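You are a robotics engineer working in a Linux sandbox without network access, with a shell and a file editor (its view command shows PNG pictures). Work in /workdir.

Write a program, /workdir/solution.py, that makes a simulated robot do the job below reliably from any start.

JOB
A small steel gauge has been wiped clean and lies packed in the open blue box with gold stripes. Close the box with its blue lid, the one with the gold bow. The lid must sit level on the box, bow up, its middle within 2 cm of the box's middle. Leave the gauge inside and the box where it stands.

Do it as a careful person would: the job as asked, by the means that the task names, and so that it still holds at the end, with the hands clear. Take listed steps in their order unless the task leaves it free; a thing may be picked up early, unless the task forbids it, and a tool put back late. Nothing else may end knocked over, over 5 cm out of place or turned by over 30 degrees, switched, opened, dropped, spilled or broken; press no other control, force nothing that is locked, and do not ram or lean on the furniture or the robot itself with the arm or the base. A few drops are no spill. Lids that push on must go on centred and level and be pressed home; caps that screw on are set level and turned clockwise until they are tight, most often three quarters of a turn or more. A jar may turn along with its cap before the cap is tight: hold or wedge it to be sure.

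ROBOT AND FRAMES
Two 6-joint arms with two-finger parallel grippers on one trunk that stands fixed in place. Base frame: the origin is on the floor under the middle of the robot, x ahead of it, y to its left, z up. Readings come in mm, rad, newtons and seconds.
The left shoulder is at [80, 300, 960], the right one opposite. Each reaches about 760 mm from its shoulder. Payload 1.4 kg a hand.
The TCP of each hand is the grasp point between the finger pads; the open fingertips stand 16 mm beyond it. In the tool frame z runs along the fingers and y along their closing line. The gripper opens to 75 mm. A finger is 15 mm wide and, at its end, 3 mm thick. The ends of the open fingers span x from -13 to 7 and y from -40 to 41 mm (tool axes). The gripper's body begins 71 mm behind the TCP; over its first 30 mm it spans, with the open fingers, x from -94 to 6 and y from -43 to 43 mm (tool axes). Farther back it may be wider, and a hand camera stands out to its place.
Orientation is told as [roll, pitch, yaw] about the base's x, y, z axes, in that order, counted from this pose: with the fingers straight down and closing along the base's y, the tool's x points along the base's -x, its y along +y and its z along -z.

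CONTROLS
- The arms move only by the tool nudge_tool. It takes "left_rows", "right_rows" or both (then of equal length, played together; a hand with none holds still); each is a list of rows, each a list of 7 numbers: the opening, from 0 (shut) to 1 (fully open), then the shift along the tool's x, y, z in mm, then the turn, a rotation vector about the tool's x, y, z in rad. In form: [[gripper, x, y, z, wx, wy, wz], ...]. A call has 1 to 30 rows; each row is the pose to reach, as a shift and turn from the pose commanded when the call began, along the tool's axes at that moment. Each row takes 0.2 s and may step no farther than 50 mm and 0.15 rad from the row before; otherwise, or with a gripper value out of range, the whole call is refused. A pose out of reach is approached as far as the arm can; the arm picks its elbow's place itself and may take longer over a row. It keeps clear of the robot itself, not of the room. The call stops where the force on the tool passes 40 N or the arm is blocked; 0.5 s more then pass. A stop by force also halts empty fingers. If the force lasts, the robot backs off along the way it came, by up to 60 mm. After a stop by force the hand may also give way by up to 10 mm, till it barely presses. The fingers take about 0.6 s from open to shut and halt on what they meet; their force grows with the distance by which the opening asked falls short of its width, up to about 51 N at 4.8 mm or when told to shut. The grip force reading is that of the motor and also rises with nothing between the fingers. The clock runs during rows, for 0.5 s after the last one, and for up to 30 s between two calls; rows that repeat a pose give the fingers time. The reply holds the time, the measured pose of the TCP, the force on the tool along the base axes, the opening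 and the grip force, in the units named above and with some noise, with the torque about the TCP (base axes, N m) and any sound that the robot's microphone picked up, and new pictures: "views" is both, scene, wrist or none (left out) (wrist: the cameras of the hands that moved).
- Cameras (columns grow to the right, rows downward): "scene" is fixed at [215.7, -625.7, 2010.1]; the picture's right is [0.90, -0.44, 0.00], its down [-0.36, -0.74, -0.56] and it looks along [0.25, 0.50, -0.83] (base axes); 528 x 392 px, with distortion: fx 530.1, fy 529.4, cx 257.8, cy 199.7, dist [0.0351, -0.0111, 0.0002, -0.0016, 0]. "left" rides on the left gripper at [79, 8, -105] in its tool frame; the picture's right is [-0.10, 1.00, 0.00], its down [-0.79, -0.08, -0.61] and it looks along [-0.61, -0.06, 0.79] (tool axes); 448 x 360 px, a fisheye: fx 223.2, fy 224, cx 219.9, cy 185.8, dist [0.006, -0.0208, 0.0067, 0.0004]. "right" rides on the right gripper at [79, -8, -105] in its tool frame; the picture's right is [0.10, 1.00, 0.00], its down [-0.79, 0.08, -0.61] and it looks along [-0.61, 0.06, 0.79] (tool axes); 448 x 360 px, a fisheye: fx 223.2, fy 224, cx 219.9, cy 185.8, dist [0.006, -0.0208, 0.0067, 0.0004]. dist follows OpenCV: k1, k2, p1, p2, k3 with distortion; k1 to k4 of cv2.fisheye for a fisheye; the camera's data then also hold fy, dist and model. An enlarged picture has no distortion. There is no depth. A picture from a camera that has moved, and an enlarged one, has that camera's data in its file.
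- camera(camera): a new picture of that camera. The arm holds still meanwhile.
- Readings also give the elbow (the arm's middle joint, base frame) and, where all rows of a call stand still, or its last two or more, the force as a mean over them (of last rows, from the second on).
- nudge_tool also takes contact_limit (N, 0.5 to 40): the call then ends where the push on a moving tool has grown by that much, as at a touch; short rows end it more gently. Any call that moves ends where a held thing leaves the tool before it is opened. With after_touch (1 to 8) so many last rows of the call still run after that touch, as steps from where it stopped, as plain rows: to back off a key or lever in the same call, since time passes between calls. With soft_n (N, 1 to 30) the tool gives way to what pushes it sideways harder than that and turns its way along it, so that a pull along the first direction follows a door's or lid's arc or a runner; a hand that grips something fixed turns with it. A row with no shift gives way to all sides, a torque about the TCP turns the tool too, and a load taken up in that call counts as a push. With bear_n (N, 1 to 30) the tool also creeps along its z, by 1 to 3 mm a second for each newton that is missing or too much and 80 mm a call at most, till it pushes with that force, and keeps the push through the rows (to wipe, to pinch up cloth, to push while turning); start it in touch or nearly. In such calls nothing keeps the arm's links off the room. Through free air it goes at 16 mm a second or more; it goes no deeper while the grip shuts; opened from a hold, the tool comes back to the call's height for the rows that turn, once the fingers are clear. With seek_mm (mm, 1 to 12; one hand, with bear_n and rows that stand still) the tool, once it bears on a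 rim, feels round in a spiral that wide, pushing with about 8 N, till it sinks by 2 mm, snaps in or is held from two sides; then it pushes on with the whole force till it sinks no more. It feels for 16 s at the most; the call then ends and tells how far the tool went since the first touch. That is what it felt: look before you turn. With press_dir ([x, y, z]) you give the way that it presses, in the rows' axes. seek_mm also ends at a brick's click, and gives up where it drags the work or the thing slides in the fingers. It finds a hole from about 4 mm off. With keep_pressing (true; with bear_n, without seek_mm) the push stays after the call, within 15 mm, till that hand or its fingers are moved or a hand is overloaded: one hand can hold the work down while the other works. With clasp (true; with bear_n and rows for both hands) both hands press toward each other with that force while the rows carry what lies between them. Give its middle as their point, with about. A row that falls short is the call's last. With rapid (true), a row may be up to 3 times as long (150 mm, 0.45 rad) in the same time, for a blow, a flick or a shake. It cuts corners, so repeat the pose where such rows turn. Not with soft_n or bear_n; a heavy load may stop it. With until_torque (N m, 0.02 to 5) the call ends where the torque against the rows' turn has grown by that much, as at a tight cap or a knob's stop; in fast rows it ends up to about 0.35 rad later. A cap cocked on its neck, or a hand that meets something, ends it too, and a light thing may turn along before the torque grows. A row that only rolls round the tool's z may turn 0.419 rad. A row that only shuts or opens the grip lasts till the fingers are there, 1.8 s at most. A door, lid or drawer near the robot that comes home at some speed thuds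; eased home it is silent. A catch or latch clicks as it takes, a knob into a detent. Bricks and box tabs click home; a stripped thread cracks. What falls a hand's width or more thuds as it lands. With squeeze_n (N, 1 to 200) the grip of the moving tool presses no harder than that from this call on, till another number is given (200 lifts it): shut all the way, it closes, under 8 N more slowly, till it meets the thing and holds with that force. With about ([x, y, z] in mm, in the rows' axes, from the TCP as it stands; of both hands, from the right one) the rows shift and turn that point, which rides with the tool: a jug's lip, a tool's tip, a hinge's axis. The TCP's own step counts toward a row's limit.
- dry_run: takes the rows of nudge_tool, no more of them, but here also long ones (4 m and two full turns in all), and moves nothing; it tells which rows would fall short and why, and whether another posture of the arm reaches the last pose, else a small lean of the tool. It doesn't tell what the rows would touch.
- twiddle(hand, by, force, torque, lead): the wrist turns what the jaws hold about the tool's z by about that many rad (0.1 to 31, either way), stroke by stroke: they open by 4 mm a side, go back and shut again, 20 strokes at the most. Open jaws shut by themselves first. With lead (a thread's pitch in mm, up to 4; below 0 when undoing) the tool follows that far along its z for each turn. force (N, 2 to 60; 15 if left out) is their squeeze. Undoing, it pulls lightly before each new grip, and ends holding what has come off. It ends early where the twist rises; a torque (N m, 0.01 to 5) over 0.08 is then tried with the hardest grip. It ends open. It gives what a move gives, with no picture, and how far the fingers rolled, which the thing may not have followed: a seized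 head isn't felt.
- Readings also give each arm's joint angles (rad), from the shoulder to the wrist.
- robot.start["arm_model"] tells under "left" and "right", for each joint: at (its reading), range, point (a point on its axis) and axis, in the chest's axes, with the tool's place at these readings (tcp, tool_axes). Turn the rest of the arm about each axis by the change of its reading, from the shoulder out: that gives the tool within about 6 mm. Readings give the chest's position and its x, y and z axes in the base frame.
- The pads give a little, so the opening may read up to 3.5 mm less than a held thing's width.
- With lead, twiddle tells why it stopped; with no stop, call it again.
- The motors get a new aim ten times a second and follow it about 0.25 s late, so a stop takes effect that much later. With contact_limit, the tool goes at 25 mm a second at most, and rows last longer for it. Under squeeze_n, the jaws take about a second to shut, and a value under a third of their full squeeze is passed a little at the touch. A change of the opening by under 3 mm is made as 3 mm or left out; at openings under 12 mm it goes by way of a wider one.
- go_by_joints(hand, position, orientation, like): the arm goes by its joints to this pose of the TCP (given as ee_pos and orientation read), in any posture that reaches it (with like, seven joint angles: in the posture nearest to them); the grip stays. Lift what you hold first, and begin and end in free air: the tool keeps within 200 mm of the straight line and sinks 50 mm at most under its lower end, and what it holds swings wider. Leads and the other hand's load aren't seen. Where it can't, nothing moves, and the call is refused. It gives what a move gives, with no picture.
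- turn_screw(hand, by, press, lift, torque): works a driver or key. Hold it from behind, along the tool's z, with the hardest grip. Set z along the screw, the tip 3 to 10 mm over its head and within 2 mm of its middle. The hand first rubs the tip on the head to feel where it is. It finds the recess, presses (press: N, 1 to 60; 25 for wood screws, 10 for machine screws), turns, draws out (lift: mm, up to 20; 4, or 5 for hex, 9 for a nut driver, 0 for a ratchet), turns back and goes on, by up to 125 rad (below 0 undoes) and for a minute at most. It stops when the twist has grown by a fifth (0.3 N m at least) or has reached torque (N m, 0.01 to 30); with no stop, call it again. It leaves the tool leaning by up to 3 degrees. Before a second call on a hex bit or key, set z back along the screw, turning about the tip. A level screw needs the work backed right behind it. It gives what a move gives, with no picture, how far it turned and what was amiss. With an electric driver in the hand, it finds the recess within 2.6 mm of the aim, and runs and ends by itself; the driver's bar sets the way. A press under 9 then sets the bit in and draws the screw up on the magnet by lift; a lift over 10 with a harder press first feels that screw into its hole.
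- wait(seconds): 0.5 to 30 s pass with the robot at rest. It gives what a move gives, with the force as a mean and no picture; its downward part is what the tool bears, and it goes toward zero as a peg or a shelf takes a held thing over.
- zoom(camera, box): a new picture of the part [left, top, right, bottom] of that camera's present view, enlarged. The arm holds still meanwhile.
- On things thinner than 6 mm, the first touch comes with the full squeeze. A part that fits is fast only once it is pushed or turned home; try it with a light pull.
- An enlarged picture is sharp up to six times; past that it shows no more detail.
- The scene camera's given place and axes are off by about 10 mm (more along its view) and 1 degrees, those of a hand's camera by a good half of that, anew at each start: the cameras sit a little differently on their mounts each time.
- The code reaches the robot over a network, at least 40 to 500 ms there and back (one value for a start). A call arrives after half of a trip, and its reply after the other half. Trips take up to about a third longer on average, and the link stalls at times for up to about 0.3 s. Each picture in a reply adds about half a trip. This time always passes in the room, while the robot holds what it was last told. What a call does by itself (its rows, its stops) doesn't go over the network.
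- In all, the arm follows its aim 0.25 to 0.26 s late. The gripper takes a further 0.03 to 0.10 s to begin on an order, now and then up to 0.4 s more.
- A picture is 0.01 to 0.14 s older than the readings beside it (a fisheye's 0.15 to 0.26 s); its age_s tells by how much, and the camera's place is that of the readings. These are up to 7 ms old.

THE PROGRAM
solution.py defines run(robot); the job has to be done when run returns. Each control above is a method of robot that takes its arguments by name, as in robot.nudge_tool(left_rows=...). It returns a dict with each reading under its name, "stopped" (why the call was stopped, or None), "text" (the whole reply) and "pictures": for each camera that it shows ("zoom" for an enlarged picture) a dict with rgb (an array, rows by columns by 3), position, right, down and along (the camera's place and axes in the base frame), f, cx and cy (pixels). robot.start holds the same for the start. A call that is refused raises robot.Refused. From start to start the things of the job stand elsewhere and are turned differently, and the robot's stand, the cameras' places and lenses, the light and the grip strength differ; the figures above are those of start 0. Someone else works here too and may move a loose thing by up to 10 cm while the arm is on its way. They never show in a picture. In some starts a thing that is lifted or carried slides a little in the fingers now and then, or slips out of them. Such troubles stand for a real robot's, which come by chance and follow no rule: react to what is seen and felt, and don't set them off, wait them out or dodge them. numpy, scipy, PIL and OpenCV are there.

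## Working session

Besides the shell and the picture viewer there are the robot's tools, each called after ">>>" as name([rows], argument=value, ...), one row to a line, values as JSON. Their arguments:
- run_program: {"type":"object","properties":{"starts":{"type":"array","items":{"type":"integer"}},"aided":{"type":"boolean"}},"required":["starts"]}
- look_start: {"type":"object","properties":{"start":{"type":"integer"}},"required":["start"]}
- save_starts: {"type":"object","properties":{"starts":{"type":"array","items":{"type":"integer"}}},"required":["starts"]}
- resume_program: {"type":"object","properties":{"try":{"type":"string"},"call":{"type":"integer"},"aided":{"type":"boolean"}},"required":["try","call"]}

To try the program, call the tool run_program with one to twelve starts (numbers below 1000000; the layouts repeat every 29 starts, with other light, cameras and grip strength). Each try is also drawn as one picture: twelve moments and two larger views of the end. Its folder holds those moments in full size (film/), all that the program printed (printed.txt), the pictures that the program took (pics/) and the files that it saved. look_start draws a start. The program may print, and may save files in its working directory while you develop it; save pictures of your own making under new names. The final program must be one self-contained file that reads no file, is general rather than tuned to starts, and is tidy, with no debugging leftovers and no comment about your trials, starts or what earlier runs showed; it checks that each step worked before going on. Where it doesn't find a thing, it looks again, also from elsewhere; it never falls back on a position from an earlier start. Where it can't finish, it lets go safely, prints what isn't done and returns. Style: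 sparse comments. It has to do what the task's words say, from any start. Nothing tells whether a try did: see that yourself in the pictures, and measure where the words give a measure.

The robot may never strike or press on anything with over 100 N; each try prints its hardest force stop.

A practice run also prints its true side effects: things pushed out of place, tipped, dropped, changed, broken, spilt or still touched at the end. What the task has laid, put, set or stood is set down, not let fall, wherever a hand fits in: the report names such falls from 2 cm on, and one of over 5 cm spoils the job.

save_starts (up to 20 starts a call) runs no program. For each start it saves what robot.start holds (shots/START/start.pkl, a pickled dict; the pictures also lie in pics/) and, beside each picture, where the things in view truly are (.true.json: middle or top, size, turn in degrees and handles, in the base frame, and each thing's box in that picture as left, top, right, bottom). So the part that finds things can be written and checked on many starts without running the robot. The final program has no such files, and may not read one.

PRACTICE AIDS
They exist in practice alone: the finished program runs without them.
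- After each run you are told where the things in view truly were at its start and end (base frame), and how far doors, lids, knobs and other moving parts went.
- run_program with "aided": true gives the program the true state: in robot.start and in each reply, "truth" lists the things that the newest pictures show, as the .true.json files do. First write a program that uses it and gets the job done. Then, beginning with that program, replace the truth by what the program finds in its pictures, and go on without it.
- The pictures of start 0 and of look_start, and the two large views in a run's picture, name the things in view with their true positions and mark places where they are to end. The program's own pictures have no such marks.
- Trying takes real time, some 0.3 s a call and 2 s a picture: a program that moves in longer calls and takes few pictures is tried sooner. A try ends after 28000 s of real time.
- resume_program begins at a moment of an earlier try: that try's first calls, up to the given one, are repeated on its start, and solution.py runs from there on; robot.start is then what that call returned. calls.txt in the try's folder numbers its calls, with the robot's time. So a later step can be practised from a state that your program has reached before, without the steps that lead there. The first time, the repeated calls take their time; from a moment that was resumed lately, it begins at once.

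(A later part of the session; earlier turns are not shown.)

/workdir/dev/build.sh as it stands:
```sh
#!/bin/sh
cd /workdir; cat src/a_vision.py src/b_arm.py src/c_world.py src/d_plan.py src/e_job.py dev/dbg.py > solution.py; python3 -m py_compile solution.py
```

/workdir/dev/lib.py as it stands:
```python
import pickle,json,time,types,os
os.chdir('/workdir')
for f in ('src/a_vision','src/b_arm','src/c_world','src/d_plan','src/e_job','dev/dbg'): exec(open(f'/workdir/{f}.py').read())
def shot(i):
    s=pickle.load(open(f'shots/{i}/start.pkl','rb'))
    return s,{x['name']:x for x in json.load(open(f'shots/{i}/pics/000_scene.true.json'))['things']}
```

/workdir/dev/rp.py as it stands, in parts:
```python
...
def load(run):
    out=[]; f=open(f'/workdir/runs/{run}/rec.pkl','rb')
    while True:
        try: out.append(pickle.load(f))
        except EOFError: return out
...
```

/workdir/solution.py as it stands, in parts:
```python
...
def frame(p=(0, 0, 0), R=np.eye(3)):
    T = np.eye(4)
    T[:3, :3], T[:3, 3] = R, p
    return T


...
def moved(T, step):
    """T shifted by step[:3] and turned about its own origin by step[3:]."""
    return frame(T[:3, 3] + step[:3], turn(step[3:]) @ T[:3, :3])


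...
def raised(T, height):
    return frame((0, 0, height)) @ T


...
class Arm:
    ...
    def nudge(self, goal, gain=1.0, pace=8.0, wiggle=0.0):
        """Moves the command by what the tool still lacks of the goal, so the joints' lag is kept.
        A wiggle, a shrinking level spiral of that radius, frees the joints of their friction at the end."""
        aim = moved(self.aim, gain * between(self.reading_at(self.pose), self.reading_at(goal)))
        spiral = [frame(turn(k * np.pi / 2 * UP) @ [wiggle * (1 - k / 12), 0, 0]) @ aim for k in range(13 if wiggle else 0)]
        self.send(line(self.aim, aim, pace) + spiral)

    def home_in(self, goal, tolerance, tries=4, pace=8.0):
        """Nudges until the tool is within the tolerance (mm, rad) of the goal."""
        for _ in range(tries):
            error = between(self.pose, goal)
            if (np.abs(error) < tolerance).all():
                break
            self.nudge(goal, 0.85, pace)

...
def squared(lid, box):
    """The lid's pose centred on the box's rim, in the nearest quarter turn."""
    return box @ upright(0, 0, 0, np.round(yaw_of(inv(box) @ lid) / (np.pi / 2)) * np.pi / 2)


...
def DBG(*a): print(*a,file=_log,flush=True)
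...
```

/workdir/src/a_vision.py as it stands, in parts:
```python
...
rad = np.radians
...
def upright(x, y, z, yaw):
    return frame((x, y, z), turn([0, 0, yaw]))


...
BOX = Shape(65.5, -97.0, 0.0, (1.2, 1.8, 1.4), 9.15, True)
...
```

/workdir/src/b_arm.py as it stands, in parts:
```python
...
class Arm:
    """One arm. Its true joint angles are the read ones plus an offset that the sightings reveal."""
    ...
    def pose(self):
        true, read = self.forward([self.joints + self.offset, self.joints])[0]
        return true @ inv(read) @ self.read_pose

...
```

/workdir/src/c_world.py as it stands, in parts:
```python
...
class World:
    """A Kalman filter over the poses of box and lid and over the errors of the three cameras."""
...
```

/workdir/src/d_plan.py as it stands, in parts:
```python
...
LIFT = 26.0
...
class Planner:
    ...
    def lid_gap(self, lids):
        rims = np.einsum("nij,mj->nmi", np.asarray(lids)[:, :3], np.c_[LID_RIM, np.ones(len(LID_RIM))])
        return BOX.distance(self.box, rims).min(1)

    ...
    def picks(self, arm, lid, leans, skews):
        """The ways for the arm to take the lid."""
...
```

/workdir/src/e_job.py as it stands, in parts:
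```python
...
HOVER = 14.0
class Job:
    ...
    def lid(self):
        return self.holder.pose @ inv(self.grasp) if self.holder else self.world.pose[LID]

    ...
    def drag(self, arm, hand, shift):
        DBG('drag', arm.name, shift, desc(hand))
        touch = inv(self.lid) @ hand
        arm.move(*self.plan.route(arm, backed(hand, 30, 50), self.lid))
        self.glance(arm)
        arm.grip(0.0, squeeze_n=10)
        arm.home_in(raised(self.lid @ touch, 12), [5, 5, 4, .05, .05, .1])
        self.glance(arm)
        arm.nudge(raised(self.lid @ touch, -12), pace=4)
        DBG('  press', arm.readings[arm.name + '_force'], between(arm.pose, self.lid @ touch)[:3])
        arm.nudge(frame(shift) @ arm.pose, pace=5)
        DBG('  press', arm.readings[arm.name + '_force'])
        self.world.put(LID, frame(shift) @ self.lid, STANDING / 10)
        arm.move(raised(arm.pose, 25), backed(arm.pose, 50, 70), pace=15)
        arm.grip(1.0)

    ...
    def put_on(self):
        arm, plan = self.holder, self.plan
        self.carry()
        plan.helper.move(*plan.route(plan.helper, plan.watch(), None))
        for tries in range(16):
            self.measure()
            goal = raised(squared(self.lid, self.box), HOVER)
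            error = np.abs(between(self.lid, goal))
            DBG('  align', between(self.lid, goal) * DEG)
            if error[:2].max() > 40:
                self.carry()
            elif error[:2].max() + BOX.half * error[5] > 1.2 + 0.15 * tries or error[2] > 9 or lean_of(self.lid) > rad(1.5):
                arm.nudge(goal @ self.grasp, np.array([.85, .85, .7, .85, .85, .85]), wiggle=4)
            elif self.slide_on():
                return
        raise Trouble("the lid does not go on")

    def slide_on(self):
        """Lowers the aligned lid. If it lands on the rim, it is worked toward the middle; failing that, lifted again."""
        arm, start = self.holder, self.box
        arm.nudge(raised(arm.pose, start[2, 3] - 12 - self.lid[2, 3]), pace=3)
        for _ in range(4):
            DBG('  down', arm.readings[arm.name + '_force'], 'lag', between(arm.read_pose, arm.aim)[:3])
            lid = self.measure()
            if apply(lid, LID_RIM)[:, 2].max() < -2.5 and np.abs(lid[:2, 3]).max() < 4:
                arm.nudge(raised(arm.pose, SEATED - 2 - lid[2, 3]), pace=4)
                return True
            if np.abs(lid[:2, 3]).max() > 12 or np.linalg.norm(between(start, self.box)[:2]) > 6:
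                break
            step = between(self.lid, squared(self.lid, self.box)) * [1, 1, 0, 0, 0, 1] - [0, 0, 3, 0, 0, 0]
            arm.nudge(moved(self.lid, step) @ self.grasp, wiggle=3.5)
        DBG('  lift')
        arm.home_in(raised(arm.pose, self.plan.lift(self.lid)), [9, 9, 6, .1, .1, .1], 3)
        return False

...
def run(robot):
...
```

```bash
cd /workdir; dev/s.sh 015_start24 150; echo -----;  dev/s.sh 015_start7 150 | sed -n '/align/,$p'
```

```text
survey
    search scene lid 0.78 [648.4 67.4 896.2] yaw 92.0 up [-0.6 -0.6]
    sl.78 ll-#0 rl-#1
    search scene box 0.74 [634.1 232.5 993. ] yaw 0.2 up [-0.5 -0.8]
 t=6 box [637.1 217. 996.7] rel [10.5 -165.6 -96.7] yaw 91.4 up [0. 0.] || box 633,200 y90 rel 11,-165,-97 y92 t0
    sb.74 lb.75 rb.77
drag left [-28.7 -16.6 0. ] [595.8 28. 945.8] yaw -26.9 up [39.1 -19.9]
    ll.74 ll.83
  press [0.9, 0.5, 2.8] [-5.1 2.3 1.9]
  press [5.2, -2.2, 2.1]
survey
 t=33 box [636.5 207.1 997.3] rel [9.5 -166.5 -96.8] yaw 91.1 up [0. -0.] || box 633,200 y90 rel 9,-166,-97 y91 t0
    sl.76 ll.63 rl.77 sb.73 lb.76 rb.81
drag left [-26. -7. 0.] [587.7 30.3 946.3] yaw -27.1 up [39.1 -20. ]
    ll.76 ll.82
  press [4.1, -0.2, 2.5] [-4.6 2.8 3. ]
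  press [5.4, -3.2, 1.7]
survey
 t=61 box [636.4 206.3 997.5] rel [7. -167.9 -97. ] yaw 90.0 up [0. -0.] || box 633,200 y90 rel 7,-167,-97 y90 t0
    sl.77 ll.68 rl.75 sb.73 lb.77 rb.82
take right cost 3.85 lean 61 skew -45
  grasp [-20.2 -2.1 43.3] [5.6 -62. -0.5] 17.5 rl.71 rl.70 rl.92 rl.93
  grasp [-20.1 -2.2 43.2] [5.6 -61.6 -0.1] 17.1 rl.90
  grasp [-21.2 -2. 44.4] [6. -62.1 -0.2] 17.1 rl.95
survey
 t=96 box [639.5 211.7 997.5] rel [-24.9 -213.8 -97.2] yaw -6.8 up [0.2 -0. ] || box 633,200 y90 rel -25,-213,-97 y-7 t0
    sl.69 ll.78 rl.79 sb.73 lb.78 rb.84
take left cost 0.27 lean 61 skew 0
  grasp [-15.1 -1.6 44. ] [6.7 -62.4 -0.8] 17.1 ll.88 ll.87 ll.94 ll.96
  grasp [-14.7 -1.5 43.4] [6.4 -61.5 -0.5] 17.1 ll.96
  grasp [-14.8 -1.5 43.3] [6.5 -61.4 -0.6] 17.1 ll.95 rl.74 sl-#39
 t=119 box [638.8 212.2 997.5] rel [-26.5 -212.4 -76.8] yaw -7.2 up [0.9 -0.4] || box 633,200 y90 rel -25,-212,-76 y-7 t1
    lb.91 rb-#41 sb-#42
carry 0.05 ['[615.3 42.1 1027.5] yaw -6.4 up [0. -0.]', '[638.8 212.2 1027.5] yaw 0.8 up [-0. -0.]']
  grasp [-14.3 -2.1 42.5] [6.8 -60.8 -0.1] 17.1 ll.93 rl-#44 sl.63
 t=126 box [637.7 212.5 997.5] rel [-23.4 -170.3 32.9] yaw -7.7 up [-0.6 0.4] || box 633,200 y90 rel -25,-170,33 y-7 t1
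    lb.69 rb.78 sb-#48
carry 0.00 ['[637.7 212.5 1027.5] yaw 0.9 up [-0. -0.]']
  grasp [-14.3 -2. 43.3] [6.5 -61.7 -0.3] 17.1 ll.90 rl.72 sl.69
 t=136 box [638.8 213.5 997.5] rel [-0.1 -0.6 31.8] yaw 0.5 up [0.4 0.5] || box 633,200 y90 rel 0,0,32 y0 t1
  align [0.2 0.6 -17.8 0.5 -0.4 -0.5]
  grasp [-14.2 -2.1 43.1] [6.8 -61.2 -0.4] 17.1 lb.60 rb.75 sb-#54 ll.92 rl.72 sl.66
 t=143 box [638.9 213.1 997.5] rel [-3.1 2. 20. ] yaw -0.1 up [0.2 -0.1] || box 633,200 y90 rel -3,2,21 y0 t0
  align [3.2 -1.9 -6. -0.1 -0.2 0.1]
  grasp [-14.1 -2.1 43. ] [7. -61.3 -0.3] 17.1 lb.73 rb.74 sb-#60 ll.91 rl.78 sl.67
 t=150 box [639. 213.2 997.5] rel [-0.9 1.2 22. ] yaw -0.3 up [-0.3 0.2] || box 633,200 y90 rel -1,1,22 y0 t0
  align [0.9 -1.1 -8. 0.2 0.3 0.3]
  grasp [-14.1 -2.1 42.7] [6.9 -60.8 0. ] 17.1 lb.69 rb.74 sb-#66 ll.84 rl.74 sl.62
 t=157 box [639. 213.3 997.4] rel [0.2 1.5 15.4] yaw -0.1 up [-0.7 -0.1] || box 633,200 y90 rel 0,1,16 y0 t0
  align [-0.2 -1.5 -1.4 -0.1 0.7 0.1]
    lb.77 rb.74 sb-#72
  down [2.9, -0.6, 2.8] lag [-0.9 0. -5.1]
  grasp [-13.9 -2.1 42.7] [8.3 -64.1 -0.5] 16.8 ll.87 rl.82 sl-#75
 t=163 box [640.3 213.2 997.4] rel [1. 0.7 -2.5] yaw -0.4 up [1.1 0.5] || box 635,199 y89 rel 1,1,-2 y-1 t1
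    lb.91 rb.67 sb-#78
  down [-1.7, 0.4, -0.5] lag [0.7 -0.2 1.3]
  grasp [-13.8 -2.1 42.6] [8.5 -65.1 -0.2] 16.8 ll.89 rl.84 sl-#81
 t=170 box [638.5 214.1 997.5] rel [-1.1 -0.3 -12.3] yaw 0.0 up [3. 0.7] || box 632,201 y89 rel 0,0,-12 y-1 t3
    lb.91 rb.59 sb-#84 sb-#85 lb.88 rb.61
    perch 0.89 [0.3 0.1 -26.1] yaw -0.1 up [-0. 0.1] guess (1, 10)
    sl-#88 ll.89 rl.80
inspect
 t=177 box [638. 214.2 997.5] rel [-0.1 0.2 -26.1] yaw 0.2 up [0.1 -0. ] || box 632,201 y89 rel 0,0,-26 y-1 t0
survey
 t=193 box [637.6 215.2 997.5] rel [0.4 1.1 -26. ] yaw 0.7 up [0.1 -0.1] || box 632,201 y89 rel 0,0,-26 y-1 t0
-----
  align [-0.5 1.8 -15.3 0.2 -0.3 -0.4]
  grasp [-4.7 -1. 43.8] [4.9 -61.2 1. ] 16.4 lb.69 rb.74 sb.79 ll.97 rl.79 sl.73
 t=97 box [646.6 157.4 997.6] rel [1.2 0.9 9.6] yaw -0.0 up [1.2 -0.2] || box 644,150 y90 rel 2,1,10 y0 t1
  align [-1.2 -0.9 4.4 -0.2 -1.2 0. ]
    lb.84 rb.75 sb.74
  down [5.1, -3.8, 3.7] lag [-1.6 0.9 -3.9]
  grasp [-4.7 -1. 43.3] [5.1 -61.1 0.9] 16.4 ll.95 rl.80 sl.69
 t=103 box [646.7 157.4 997.5] rel [4.9 0.2 -0.1] yaw -0.0 up [-0.4 0.2] || box 644,150 y90 rel 5,0,0 y0 t0
    lb.91 rb.68 sb.63
  down [-1.2, 0.4, -0.3] lag [-1.9 0.1 -7.3]
  grasp [-4.6 -1.1 43.6] [5.1 -61.2 0.8] 16.4 ll.96 rl.81 sl.73
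 t=110 box [646.5 157.5 997.5] rel [1.1 2.1 0.7] yaw 0.0 up [-0.9 0.2] || box 644,150 y90 rel 1,2,1 y0 t1
    lb.92 rb.69 sb.66
  down [1.1, 0.2, -0.1] lag [-2.3 -0.2 -9.7]
  grasp [-4.7 -1. 43.6] [4.9 -61.4 0.9] 16.5 ll.92 rl.83 sl.72
 t=117 box [646.3 157.4 997.5] rel [1. 1.1 -0. ] yaw 0.2 up [-1.1 0.8] || box 644,150 y90 rel 0,1,0 y0 t1
    lb.92 rb.69 sb.66
  down [-0.8, 1.0, 1.4] lag [-2.9 -0.7 -12.6]
  grasp [-4.6 -1. 43.5] [4.8 -61.4 1.2] 16.5 ll.90 rl.82 sl.73
 t=124 box [646.3 157.3 997.5] rel [0.8 0.6 0. ] yaw 0.2 up [-1.4 1.1] || box 644,150 y90 rel 0,1,0 y0 t2
    lb.92 rb.71 sb.66
  lift
  grasp [-4.2 -0.9 43.2] [4.8 -61.1 1.2] 16.5 ll.94 rl.73 sl.73
 t=134 box [641.8 158.8 997.5] rel [-2. 0.1 16. ] yaw 0.0 up [0.4 0.1] || box 639,151 y90 rel -1,0,16 y0 t0
  align [2. -0.1 -2. 0.1 -0.4 -0. ]
  grasp [-4.6 -0.9 43.5] [4.7 -61.3 1.2] 16.5 lb.74 rb.70 sb.75 ll.94 rl.80 sl.72
 t=141 box [641.5 159.1 997.5] rel [0.5 -2.6 10.4] yaw -0.0 up [0.6 -0.1] || box 639,151 y90 rel 1,-2,11 y0 t1
  align [-0.5 2.6 3.6 -0.1 -0.6 0. ]
  grasp [-4.5 -0.9 43.5] [4.7 -61.3 1.2] 16.5 lb.85 rb.76 sb.76 ll.96 rl.80 sl.73
 t=147 box [641.4 159.2 997.5] rel [-1.1 -2. 7.9] yaw -0.4 up [0.7 -0.2] || box 639,151 y90 rel -1,-2,8 y-1 t1
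  align [1.1 2. 6.1 -0.2 -0.7 0.4]
  grasp [-4.3 -1. 43.3] [4.7 -61.1 1.2] 16.5 lb.90 rb.76 sb.71 ll.96 rl.79 sl.73
 t=154 box [641.2 159.3 997.5] rel [0.3 -0.7 12.5] yaw -0.2 up [-0.2 0. ] || box 639,151 y90 rel 0,0,13 y0 t0
  align [-0.3 0.7 1.5 0. 0.2 0.2]
    lb.81 rb.76 sb.77
  down [2.9, -1.4, 1.0] lag [1. 0.7 8.4]
  grasp [-4.5 -1. 43.4] [4.8 -61.2 1.2] 16.5 ll.96 rl.85 sl.72
 t=160 box [641.3 159.1 997.5] rel [0. -0.6 -13.2] yaw -0.2 up [0.3 -0.1] || box 639,151 y90 rel 0,0,-13 y0 t0
    lb.92 rb.65 sb.65 sb.63 lb.88 rb.63
    perch 0.89 [0.7 -1. -26.1] yaw -0.6 up [-0.1 0.1] guess (1, 10)
    sl.83 ll.88 rl.80
inspect
 t=169 box [641.1 158.1 997.5] rel [0.9 -0.6 -26.2] yaw -0.5 up [0. 0.] || box 639,151 y90 rel 1,-1,-26 y0 t0
survey
 t=186 box [640.7 159.1 997.6] rel [0.3 -1.1 -26.2] yaw -0.1 up [0. -0.] || box 639,151 y90 rel 1,-1,-26 y0 t0
```

```bash
cd /workdir; for r in 13 26; do dev/s.sh 015_start$r 150 | sed -n '/align/,$p' | grep -v -e '^    [lrs][bl]'; echo; done
```

```text
  align [0. 2.2 -10.6 -0. -0.2 -0. ]
  grasp [-15.3 -2.3 43.2] [6.1 -60.5 0.6] 17.3 lb.81 rb.75 sb.70 ll.96 rl.81 sl.67
 t=88 box [675.2 146.9 997.5] rel [1.8 1.8 11. ] yaw -0.2 up [0.6 0.1] || box 676,150 y90 rel 2,2,12 y180 t0
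  align [-1.8 -1.7 3. 0.1 -0.6 0.2]
  grasp [-15.2 -2.2 43.1] [6.3 -60.4 0.6] 17.3 lb.87 rb.75 sb.68 ll.96 rl.82 sl.70
 t=95 box [675.4 147. 997.5] rel [-0.2 1.7 6.1] yaw -0.2 up [0.6 -0.3] || box 676,150 y90 rel 0,1,7 y180 t1
  align [0.2 -1.7 7.9 -0.3 -0.6 0.2]
  grasp [-15.1 -2.1 42.9] [6.5 -60.3 0.6] 17.3 lb.95 rb.74 sb-#50 ll.97 rl.76 sl.71
 t=102 box [675.4 147.3 997.5] rel [0.8 0.2 21. ] yaw -0.4 up [-0.8 -0. ] || box 676,150 y90 rel 0,0,22 y180 t1
  align [-0.8 -0.2 -7. -0. 0.8 0.4]
  down [6.1, -1.6, 1.6] lag [-0.1 -0.2 9.3]
  grasp [-14.9 -2.2 42.8] [6.5 -60.3 0.7] 17.3 ll.91 rl.79 sl.70
 t=109 box [675.7 146.8 997.4] rel [-0.2 0.4 -19.1] yaw -0.1 up [0. -0.3] || box 676,150 y90 rel 0,0,-19 y180 t0
    perch 0.88 [0.5 -0.8 -26.2] yaw -0.5 up [0.1 0.1] guess (1, 0)
inspect
 t=118 box [675.9 146.3 997.4] rel [0.2 -0.6 -26.1] yaw -0.2 up [0. -0.1] || box 676,150 y90 rel 1,-1,-26 y179 t0
survey
 t=133 box [676.3 146.8 997.5] rel [-0.6 -0.1 -26.1] yaw -0.0 up [0.1 -0.1] || box 676,150 y90 rel 1,-1,-26 y179 t0

  align [-2.2 0.1 -22.2 -0.5 0.9 -0.1]
  grasp [-16.4 -2.1 49. ] [7.7 -62.2 -1.3] 17.2 lb-#24 rb.76 sb.80 ll.82 rl.86 sl.86
 t=50 box [682.8 178.7 997. ] rel [1.3 3.2 11.2] yaw 0.3 up [0.7 -0.4] || box 680,184 y90 rel 2,3,12 y-180 t1
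  align [-1.4 -3.2 2.8 -0.4 -0.7 -0.3]
  grasp [-16.4 -2.2 49. ] [7.9 -62.2 -1.2] 17.2 lb.75 rb.76 sb.80 ll.84 rl.85 sl.86
 t=56 box [683.1 178.4 997.1] rel [0.2 1.8 7.9] yaw 0.0 up [0.5 -0.1] || box 680,184 y90 rel 1,2,8 y180 t0
  align [-0.3 -1.8 6.1 -0.1 -0.5 -0. ]
  grasp [-16.3 -2.1 49. ] [7.8 -62.2 -1.3] 17.2 lb.90 rb.77 sb.78 ll.84 rl.84 sl.87
 t=61 box [683.3 178.1 997.1] rel [0.1 0.2 14.7] yaw -0.1 up [0.1 0.1] || box 680,184 y90 rel 0,0,15 y180 t0
  align [-0.1 -0.2 -0.7 0.1 -0.1 0.1]
  down [6.2, -2.2, 2.9] lag [-2.3 -0.2 -2.7]
  grasp [-16.7 -2.1 48.4] [10.5 -64.6 -3.2] 17.2 ll.58 rl.85 sl.87
 t=65 box [683.7 178.2 997.1] rel [3. -0.5 -1.9] yaw -0.8 up [1.2 -0.1] || box 680,184 y90 rel 4,-1,-2 y179 t1
  down [-2.5, 1.2, -1.0] lag [-0.8 -1.1 -1.9]
  grasp [-16.8 -2.3 48.6] [11.2 -65.6 -3.5] 17.2 ll.92 rl.83 sl.86
 t=71 box [683.5 178.1 997.2] rel [-1.1 0.4 -5.4] yaw -0.5 up [1.6 -0. ] || box 679,184 y90 rel 0,0,-5 y179 t2
    perch 0.89 [1.3 -0.3 -26. ] yaw -0.2 up [-0.9 0. ] guess (1, 10)
inspect
 t=79 box [683.5 178.3 997.2] rel [1.3 -0.2 -26.3] yaw -0.2 up [-0.2 -0.1] || box 680,184 y89 rel 1,0,-26 y179 t0
survey
 t=98 box [683.4 177.9 997.3] rel [0.6 0.3 -26.3] yaw 0.1 up [-0.2 -0. ] || box 680,184 y89 rel 1,0,-26 y179 t0
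```

```bash
cd /workdir; python3 - <<'E'
def sub(path, old, new, cnt=1):
    s=open(path).read(); assert old in s, (path, old); open(path,'w').write(s.replace(old,new,cnt))
E='src/e_job.py'
sub(E,'raised(self.lid @ touch, -12)','raised(self.lid @ touch, -26)')
sub(E,'''start[2, 3] - 12 - self.lid[2, 3]), pace=3)
        for _ in range(4):''','''start[2, 3] - 7 - self.lid[2, 3]), pace=3)
        for wiggle in (4.5, 6, 7, 7, 0):''')
sub(E,'''            if np.abs(lid[:2, 3]).max() > 12 or''','''            if not wiggle or np.abs(lid[:2, 3]).max() > 12 or''')
sub(E,'''- [0, 0, 3, 0, 0, 0]
            arm.nudge(moved(self.lid, step) @ self.grasp, wiggle=3.5)''','''- [0, 0, 2, 0, 0, 0]
            arm.nudge(moved(self.lid, step) @ self.grasp, wiggle=wiggle)''')
sub(E,'goal = raised(squared(self.lid, self.box), HOVER)','goal = squared(self.lid, self.box) @ frame((-0.5, 0, HOVER))')
E
dev/build.sh; cat >> solution.py <<'E'
_po=Job.put_on
def _rep(self):
    for k in range(5):
        _po(self)
        if k<4:
            DBG('AGAIN')
            self.holder.home_in(raised(self.holder.pose,50),[9,9,6,.1,.1,.1],3)
Job.put_on=_rep
E
```

```text
(no output)
```

>>> run_program(starts=[24,18,9], aided=true)

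```text
start 24: the program ran to its end; ended at 309 s after 206 calls; force stops 0; side effects: none; picture: runs/016_start24/film.png
truly, at the start (base frame, mm): box lid middle [644.0, 35.0, 926.0], turned 92.0 degrees; gift box middle [633.0, 200.0, 948.0], turned 90.0 degrees; lobe gauge middle [622.0, 200.0, 907.0], turned 90.0 degrees; flat-nose pliers moving handle middle [771.0, 250.0, 905.0], turned to 5.0 degrees (shut 0.0, open 30.0); flat-nose pliers middle [761.0, 278.0, 905.0], turned 170.0 degrees; round-nose pliers moving handle middle [779.0, 335.0, 905.0], turned to 5.0 degrees (shut 0.0, open 30.0); round-nose pliers middle [757.0, 360.0, 905.0], turned -175.0 degrees; swivel clasp middle [779.0, -334.0, 903.0], turned 84.0 degrees; dice keyring middle [776.0, -272.0, 909.0], turned 83.0 degrees; resin pendant middle [743.0, -90.0, 902.0], turned 90.0 degrees; flower charm middle [779.0, -396.0, 904.0], turned 89.0 degrees; resin bear keyring middle [782.0, -210.0, 915.0], turned 83.0 degrees; composing table bead cupboard door middle [474.0, 375.0, 485.0], turned to 0.0 degrees (shut 0.0, open 105.0); composing table cord cupboard door middle [474.0, -175.0, 485.0], turned to 0.0 degrees (shut 0.0, open 105.0); star charm middle [779.0, -458.0, 904.0], turned 99.0 degrees
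truly, at the end (base frame, mm): box lid middle [631.0, 205.0, 997.0], turned -2.0 degrees; gift box middle [631.0, 205.0, 948.0], turned 89.0 degrees
truly, parts that move: flat-nose pliers moving handle turns from 0 (shut) to 30 (open) degrees: 5 at the start, 5 to 5 on the way, 5 at the end; round-nose pliers moving handle turns from 0 (shut) to 30 (open) degrees: 5 at the start, 5 to 5 on the way, 5 at the end; composing table bead cupboard door turns from 0 (shut) to 105 (open) degrees: 0 at the start, 0 to 0 on the way, 0 at the end; composing table cord cupboard door turns from 0 (shut) to 105 (open) degrees: 0 at the start, 0 to 0 on the way, 0 at the end; bead scale tare key slides from 0 (shut) to 3 (open) mm: -0 at the start, -0 to -0 on the way, -0 at the end
Setback: a pose is out of the right arm's reach
Setback: a pose is out of the right arm's reach
The box is closed.

start 18: the program ran to its end; ended at 179 s after 140 calls; force stops 0; side effects: none; picture: runs/016_start18/film.png
truly, at the start (base frame, mm): box lid middle [584.0, -55.0, 926.0], turned -45.0 degrees; gift box middle [680.0, 238.0, 948.0], turned 90.0 degrees; lobe gauge middle [669.0, 238.0, 907.0], turned 90.0 degrees; swivel clasp middle [779.0, -334.0, 903.0], turned 84.0 degrees; dice keyring middle [776.0, -272.0, 909.0], turned 83.0 degrees; flower charm middle [779.0, -396.0, 904.0], turned 89.0 degrees; resin bear keyring middle [782.0, -210.0, 915.0], turned 83.0 degrees; composing table bead cupboard door middle [474.0, 375.0, 485.0], turned to 0.0 degrees (shut 0.0, open 105.0); flat-nose pliers moving handle middle [818.0, 288.0, 905.0], turned to 5.0 degrees (shut 0.0, open 30.0); composing table cord cupboard door middle [474.0, -175.0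, 485.0], turned to 0.0 degrees (shut 0.0, open 105.0); star charm middle [779.0, -458.0, 904.0], turned 99.0 degrees; round-nose pliers middle [804.0, 398.0, 905.0], turned -175.0 degrees; heart charm middle [779.0, -520.0, 904.0], turned 100.0 degrees
truly, at the end (base frame, mm): box lid middle [680.0, 237.0, 997.0], turned 0.0 degrees; gift box middle [680.0, 238.0, 948.0], turned 90.0 degrees
truly, parts that move: composing table bead cupboard door turns from 0 (shut) to 105 (open) degrees: 0 at the start, 0 to 0 on the way, 0 at the end; flat-nose pliers moving handle turns from 0 (shut) to 30 (open) degrees: 5 at the start, 5 to 5 on the way, 5 at the end; composing table cord cupboard door turns from 0 (shut) to 105 (open) degrees: 0 at the start, 0 to 0 on the way, 0 at the end; bead scale tare key slides from 0 (shut) to 3 (open) mm: -0 at the start, -0 to -0 on the way, -0 at the end
The box is closed.

start 9: the program ran to its end; ended at 238 s after 153 calls; force stops 0; side effects: none; picture: runs/016_start9/film.png
truly, at the start (base frame, mm): box lid middle [507.0, -136.0, 926.0], turned 1.0 degrees; gift box middle [503.0, 150.0, 948.0], turned 90.0 degrees; lobe gauge middle [492.0, 150.0, 907.0], turned 90.0 degrees; round-nose pliers middle [627.0, 310.0, 905.0], turned -175.0 degrees; round-nose pliers moving handle middle [649.0, 285.0, 905.0], turned to 5.0 degrees (shut 0.0, open 30.0); flat-nose pliers middle [631.0, 228.0, 905.0], turned 170.0 degrees; flat-nose pliers moving handle middle [641.0, 200.0, 905.0], turned to 5.0 degrees (shut 0.0, open 30.0); resin pendant middle [613.0, -140.0, 902.0], turned 90.0 degrees; resin pendant middle [688.0, -140.0, 902.0], turned 90.0 degrees; bead mat middle [703.0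, 50.0, 902.0], turned 90.0 degrees; resin pendant middle [763.0, -140.0, 902.0], turned 90.0 degrees; dice keyring middle [776.0, -322.0, 909.0], turned 83.0 degrees; resin bear keyring middle [782.0, -260.0, 915.0], turned 83.0 degrees; swivel clasp middle [779.0, -384.0, 903.0], turned 84.0 degrees; composing table bead cupboard door middle [474.0, 325.0, 485.0], turned to 0.0 degrees (shut 0.0, open 105.0); composing table cord cupboard door middle [474.0, -225.0, 485.0], turned to 0.0 degrees (shut 0.0, open 105.0)
truly, at the end (base frame, mm): box lid middle [498.0, 153.0, 997.0], turned 0.0 degrees; gift box middle [499.0, 153.0, 948.0], turned 90.0 degrees; resin pendant middle [613.0, -140.0, 902.0], turned 90.0 degrees; flat-nose pliers moving handle middle [641.0, 200.0, 905.0], turned to 5.0 degrees (shut 0.0, open 30.0); flat-nose pliers middle [631.0, 228.0, 905.0], turned 170.0 degrees; round-nose pliers moving handle middle [649.0, 285.0, 905.0], turned to 5.0 degrees (shut 0.0, open 30.0); round-nose pliers middle [627.0, 310.0, 905.0], turned -175.0 degrees; resin pendant middle [688.0, -140.0, 902.0], turned 90.0 degrees; bead mat middle [703.0, 50.0, 902.0], turned 90.0 degrees
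truly, parts that move: round-nose pliers moving handle turns from 0 (shut) to 30 (open) degrees: 5 at the start, 5 to 5 on the way, 5 at the end; flat-nose pliers moving handle turns from 0 (shut) to 30 (open) degrees: 5 at the start, 5 to 5 on the way, 5 at the end; composing table bead cupboard door turns from 0 (shut) to 105 (open) degrees: 0 at the start, 0 to 0 on the way, 0 at the end; composing table cord cupboard door turns from 0 (shut) to 105 (open) degrees: 0 at the start, 0 to 0 on the way, 0 at the end; bead scale tare key slides from 0 (shut) to 3 (open) mm: -0 at the start, -0 to -0 on the way, -0 at the end
The box is closed.
```

```bash
cd /workdir; cat > dev/ins.py <<'E'
import sys,re,subprocess
for r in sys.argv[1:]:
    L=subprocess.run(['/workdir/dev/s.sh',r,'300'],capture_output=True,text=True).stdout.split('\n')
    line=r+': '; last=None; n=0; indown=False
    for l in L:
        m=re.match(r' t=\d+ box .*? rel \[(.*?)\] yaw (\S+) up \[(.*?)\](?: \|\| box (\S+) \S+ rel (\S+))?',l)
        if m:
            last=f'({m[1]}|{m[2]}|{m[3]}' + (f' T{m[5]})' if m[5] else ')')
            if indown: line+=' > '+last; indown=False
        elif 'align' in l: n+=1
        elif 'down' in l:
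            if n: line+=f'\n  a{n} '+last; n=0
            indown=True
        elif 'lift' in l: line+=' LIFT'
        elif 'TROUBLE' in l: line+='\n  '+l
    print(line)
E
python3 dev/ins.py 016_start24 016_start18 016_start9;  dev/s.sh 016_start24 150 | head -42
```

```text
016_start24: 
  TROUBLE a pose is out of the right arm's reach
  TROUBLE a pose is out of the right arm's reach
  a4 (-0.7 -1.1 16.6|-0.2|-0.6 -0.2 T-2,-1,17) > (-0.4 -0.5 -4.6|-0.1|-0.2 -0.2 T-1,-1,-4)
  a3 (-0.3 0. 13.9|-0.2|-0. -0.1 T0,1,14) > (0. 0.1 -4.9|-0.2|0.1 -0.1 T0,0,-5)
  a2 (-1.7 0.4 16.8|-0.0|0.4 -0.1 T-2,1,17) > (-0.7 0.1 -6. |-0.1|0.7 -0.1 T0,0,-4)
  a2 (-0.6 0.1 16.7|-0.0|0.1 -0.1 T0,0,17) > (-0.8 -0.1 -7.8|-0.1|0.9 -0.4 T0,0,-6)
  a2 (-1.4 0.2 17.6|0.0|0.1 -0.2 T-2,1,18) > (-0.9 -0.1 -6.4|-0.1|0.4 -0.3 T-1,0,-5)
016_start18: 
  a4 (-0.4 0.6 15.2|-0.1|-0.1 0.1 T0,1,16) > (-0.1 0.4 -13.4|0.1|0.7 -0.  T0,1,-13)
  a3 (-0.1 -0.5 13. |-0.1|0.2 0.2 T0,0,13) > (-0.7 -0.4 -14.4|0.0|1.1 0.  T0,0,-14)
  a2 (0.1 -0.3 9.2|0.0|1.2 -0.2 T0,0,10) > (-0.7 -0.2 -11.9|-0.0|2.1 -0.2 T0,0,-11)
  a2 (-0.8 -0.4 8.9|0.1|1.4 -0.1 T0,0,10) > (-0.8 -0.4 -12.6|0.0|2.2 -0.2 T0,0,-12)
  a3 (-0.3 -0.5 13.4|-0.1|0.1 -0.1 T-1,-1,14) > (-1. -0.3 -13.2|-0.1|1.1 -0.1 T-1,-1,-13)
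016_start9: 
  a4 (0.1 -0.4 16. |0.2|-0.3 0.1 T0,0,16) > (0.4 -0.7 -6.7|0.0|-0.2 0.2 T0,0,-7)
  a2 (-0.1 0.7 20. |0.0|0.4 -0.2 T0,1,20) > (0.7 0.2 -7.6|-0.1|0.6 -0.3 T1,1,-8)
  a2 (-0.5 0.2 15.7|0.1|0.6 -0.3 T-1,0,16) > (0.5 -0.2 -5.7|0.1|0.7 -0.3 T0,-1,-5)
  a2 (-0. -0.5 17.8|0.2|0.3 -0.3 T0,0,19) > (1.1 -1. -0.7|0.0|-0.1 -0.2 T1,-1,0) > (-0.2 -0.6 -2.4|0.1|-0.1 -0.1 T0,0,-2) > (-0.9 -0.3 -10.5|0.1|0.8 -0.3 T0,0,-10)
  a2 (-0.1 -0. 17.7|-0.1|0.6 -0.2 T0,0,18) > (2.6 -0.8 -0.2|-0.3|0. -0. T3,0,0) > (2.4 0.5 0.9|0.2|-1. -0. T2,1,1) > (1.3 -0.1 1.2|0.0|-1.1 0.1 T1,0,1) > (-1.5 0.1 -11.2|0.2|0.5 0.4 T-1,1,-11)
survey
    search scene lid 0.78 [648.2 67.2 896.4] yaw 92.0 up [-0.5 -0.6]
    sl.78 ll-#0 rl-#1
    search scene box 0.74 [634.1 232.6 993.1] yaw 0.2 up [-0.5 -0.9]
 t=6 box [637.1 217.2 996.7] rel [10.7 -165.7 -96.7] yaw 91.6 up [0. 0.] || box 633,200 y90 rel 11,-165,-97 y92 t0
    sb.73 lb.78 rb.77
drag left [-28.3 -16.4 0. ] [595.7 28.2 945.8] yaw -26.9 up [39.1 -19.9]
    ll.74 ll.83
  press [2.1, 0.0, 3.4] [-11.6 6.1 2.9]
  press [4.2, -2.5, 3.4]
survey
 t=36 box [636. 207.3 997.4] rel [11.6 -166. -96.8] yaw 92.0 up [0. -0.] || box 633,200 y90 rel 12,-165,-97 y92 t0
    sl.74 ll.64 rl.74 sb.73 lb.77 rb.81
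drag left [-27.5 -15.9 0. ] [594.9 18. 946.4] yaw -27.8 up [38.8 -20.5]
    ll.76 ll.84
  press [2.4, -0.3, 4.1] [-11.3 6.4 3.4]
  press [3.9, -3.2, 2.8]
survey
 t=63 box [636.2 205.5 997.5] rel [12.5 -166.7 -97. ] yaw 92.0 up [0. -0.] || box 633,200 y90 rel 12,-166,-97 y92 t0
    sl.75 ll.66 rl.75 sb.73 lb.76 rb.83
take right cost 4.32 lean 61 skew -45
  grasp [-36.8 -4.5 43.5] [9.5 -62.5 -1.3] 17.5 rl.72 rl.69 rl.92 rl.84
TROUBLE a pose is out of the right arm's reach
TROUBLE a pose is out of the right arm's reach
survey
 t=91 box [641.9 218.1 997.5] rel [29.5 -160.2 -99.7] yaw 45.6 up [2.1 -0.9] || box 635,206 y90 rel 29,-162,-97 y45 t0
    sl.83 ll.55 rl.83 sb.69 lb.75 rb.79
take left cost 4.37 lean 61 skew -45
  grasp [-33.5 -5.1 45.5] [10.2 -61.1 -0.7] 17.5 ll.66 ll.76 ll.80 ll.87
  grasp [-34.1 -5.3 45.8] [9.8 -61.1 -0.6] 17.5 ll.92
  grasp [-35.2 -4.7 46.3] [10. -60.7 -0.6] 17.5 ll.93
survey
 t=123 box [640.1 219.8 997.6] rel [-15.1 -172.3 -97.5] yaw 4.1 up [0.3 -0.2] || box 635,206 y90 rel -16,-172,-97 y4 t0
    sl.72 ll.77 rl.81 sb.73 lb.81 rb.81
take left cost 0.34 lean 61 skew 0
  grasp [-13.9 -1.5 45.9] [6.2 -61.3 -0.5] 17.1 ll.88 ll.87 ll.95 ll.96
  grasp [-13.8 -1.5 45.9] [6.1 -61.3 -0.5] 17.1 ll.96
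  grasp [-14.1 -1.4 46.1] [6.2 -61.4 -0.6] 17.1 ll.96 rl.74 sl.56
 t=142 box [639.7 219.7 997.6] rel [-13.5 -175.2 -74.6] yaw 4.2 up [0.5 -0.2] || box 635,206 y90 rel -14,-175,-74 y4 t0
    lb.94 rb-#51 sb-#52
carry 0.18 ['[621. 61.9 1027.6] yaw 0.8 up [0. 0.]', '[639.7 219.7 1027.6] yaw 0.8 up [-0. -0.]']
  grasp [-13.7 -1.8 45.7] [6.5 -61.2 -0.7] 17.1 ll.92 rl-#54 sl.62
```

```bash
cd /workdir; ls runs | tail -4; sed -n '/def drag/,/def take/p' src/e_job.py; python3 - <<'E'
import json
t=json.load(open('/workdir/shots/24/pics/000_scene.true.json'))['things']
for x in t:
    if x['name'] in ('box lid','gift box'): print(x)
E
```

```text
015_start7
016_start18
016_start24
016_start9
    def drag(self, arm, hand, shift):
        DBG('drag', arm.name, shift, desc(hand))
        touch = inv(self.lid) @ hand
        arm.move(*self.plan.route(arm, backed(hand, 30, 50), self.lid))
        self.glance(arm)
        arm.grip(0.0, squeeze_n=10)
        arm.home_in(raised(self.lid @ touch, 12), [5, 5, 4, .05, .05, .1])
        self.glance(arm)
        arm.nudge(raised(self.lid @ touch, -26), pace=4)
        DBG('  press', arm.readings[arm.name + '_force'], between(arm.pose, self.lid @ touch)[:3])
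        arm.nudge(frame(shift) @ arm.pose, pace=5)
        DBG('  press', arm.readings[arm.name + '_force'])
        self.world.put(LID, frame(shift) @ self.lid, STANDING / 10)
        arm.move(raised(arm.pose, 25), backed(arm.pose, 50, 70), pace=15)
        arm.grip(1.0)

    def take(self, pick):
{'name': 'box lid', 'centre': [644.0, 35.0, 926.0], 'size': [139.0, 139.0, 52.0], 'yaw': 92.0, 'tilt': 0, 'foot_top_z': [900.0, 952.0], 'box': [259, 166, 333, 225]}
{'name': 'gift box', 'centre': [633.0, 200.0, 948.0], 'size': [131.0, 131.0, 97.0], 'yaw': 90.0, 'tilt': 0, 'foot_top_z': [900.0, 997.0], 'box': [229, 113, 296, 183]}
```

View /workdir/runs/016_start24/film.png

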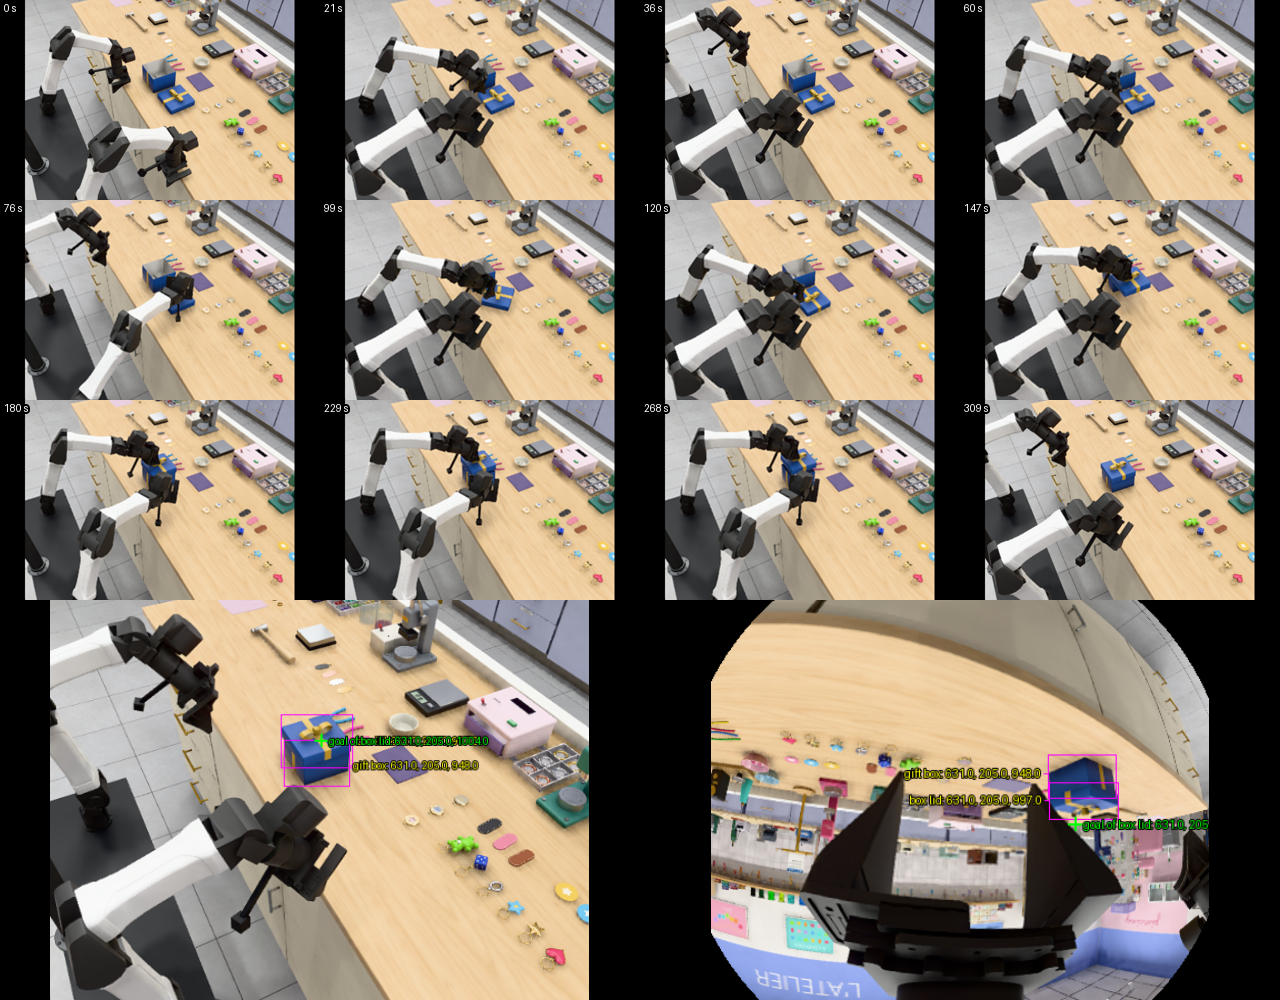

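```bash
cd /workdir; nproc; cat > dev/p4.py <<'E'
exec(open('/workdir/dev/lib.py').read())
s,d=shot(0); r=types.SimpleNamespace(start=s)
arms=[Arm(r,n,dict(s)) for n in ('left','right')]; w=World(r,arms)
w.pose[BOX]=upright(630,200,997,0); P=Planner(w,arms); P.nearest_x=580
from multiprocessing import Pool
def f(a):
    x,y=a; out=''
    for yaw in range(0,180,15):
        lid=upright(x,y,900,rad(yaw))
        if P.lid_gap([lid])[0]<2: out+=' '; continue
        c=[p.cost for arm in arms for p in P.picks(arm,lid,(35,48,58,61),(0,15,-15,25,-25,35,-35,45,-45))]
        out+='X' if not c else str(int(min(c)))
    return out
xs=(560,600,640,680,720,750); ys=(-330,-250,-170,-90,-30,30)
with Pool(os.cpu_count()) as p: res=p.map(f,[(x,y) for y in ys for x in xs])
print('     ',*[f'{x:<12d}' for x in xs])
for i,y in enumerate(ys): print(f'{y:5d}',*res[i*len(xs):(i+1)*len(xs)])
E
OMP_NUM_THREADS=1 python3 dev/p4.py; python3 - <<'E'
import pickle,numpy as np
np.set_printoptions(precision=2,suppress=True)
m=pickle.load(open('/workdir/shots/0/start.pkl','rb'))['arm_model']['left']
for k in m: print(k,np.array(m[k]).tolist())
E
```

```text
2
      560          600          640          680          720          750         
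 -330 000001100000 000001100000 000002100000 000013210000 00013XX21000 0013XXXX2100
 -250 000000100000 000000100000 000001210000 000002320000 000024X31000 00124XXX4210
 -170 000000100000 000000110000 000000220000 000001331000 000024XX3100 0012XXXXX421
  -90 000000000000 000000100000 000000211000 0000023X3100 00012XXXX410 XXXXXXXXXXXX
  -30 000000000000 000000100000 000001200000 000012X21000 1112XXXXXXX3 XXXXXXXXXXXX
   30 000000000000 000000100000 000001331000 000124X31000 2XXXXXXXXXX1 XXXXXXXXXXXX
at [0.00332, 0.46426, 0.0, 1.62787, 1.04528, 1.57795, -0.00559]
range [[-2.58309, 3.01942], [-1.53589, 2.05949], [0.0, 0.0], [0.03491, 3.05433], [-1.53589, 1.53589], [0.03491, 3.10669], [-2.05949, 2.05949]]
point [[60.0, 300.0, -40.9], [80.0, 299.9, 0.0], [80.0, 299.9, 0.0], [198.2, 299.5, 236.1], [440.6, 298.7, 166.1], [480.4, 298.6, 92.2], [441.0, 299.0, 56.8]]
axis [[0.0, 0.0, -1.0], [0.0034, 1.0, 0.0], [0.0, 0.0, 0.0], [0.0034, 1.0, 0.0], [0.0034, 1.0, 0.0], [1.0, -0.0034, 0.0042], [-0.0042, -0.0071, 1.0]]
slides [False, False, False, False, False, False, False]
tcp [397.6, 300.3, -74.4]
tool_axes [[-1.0, 0.009, -0.0042], [0.009, 0.9999, 0.0071], [0.0042, 0.0071, -1.0]]
```

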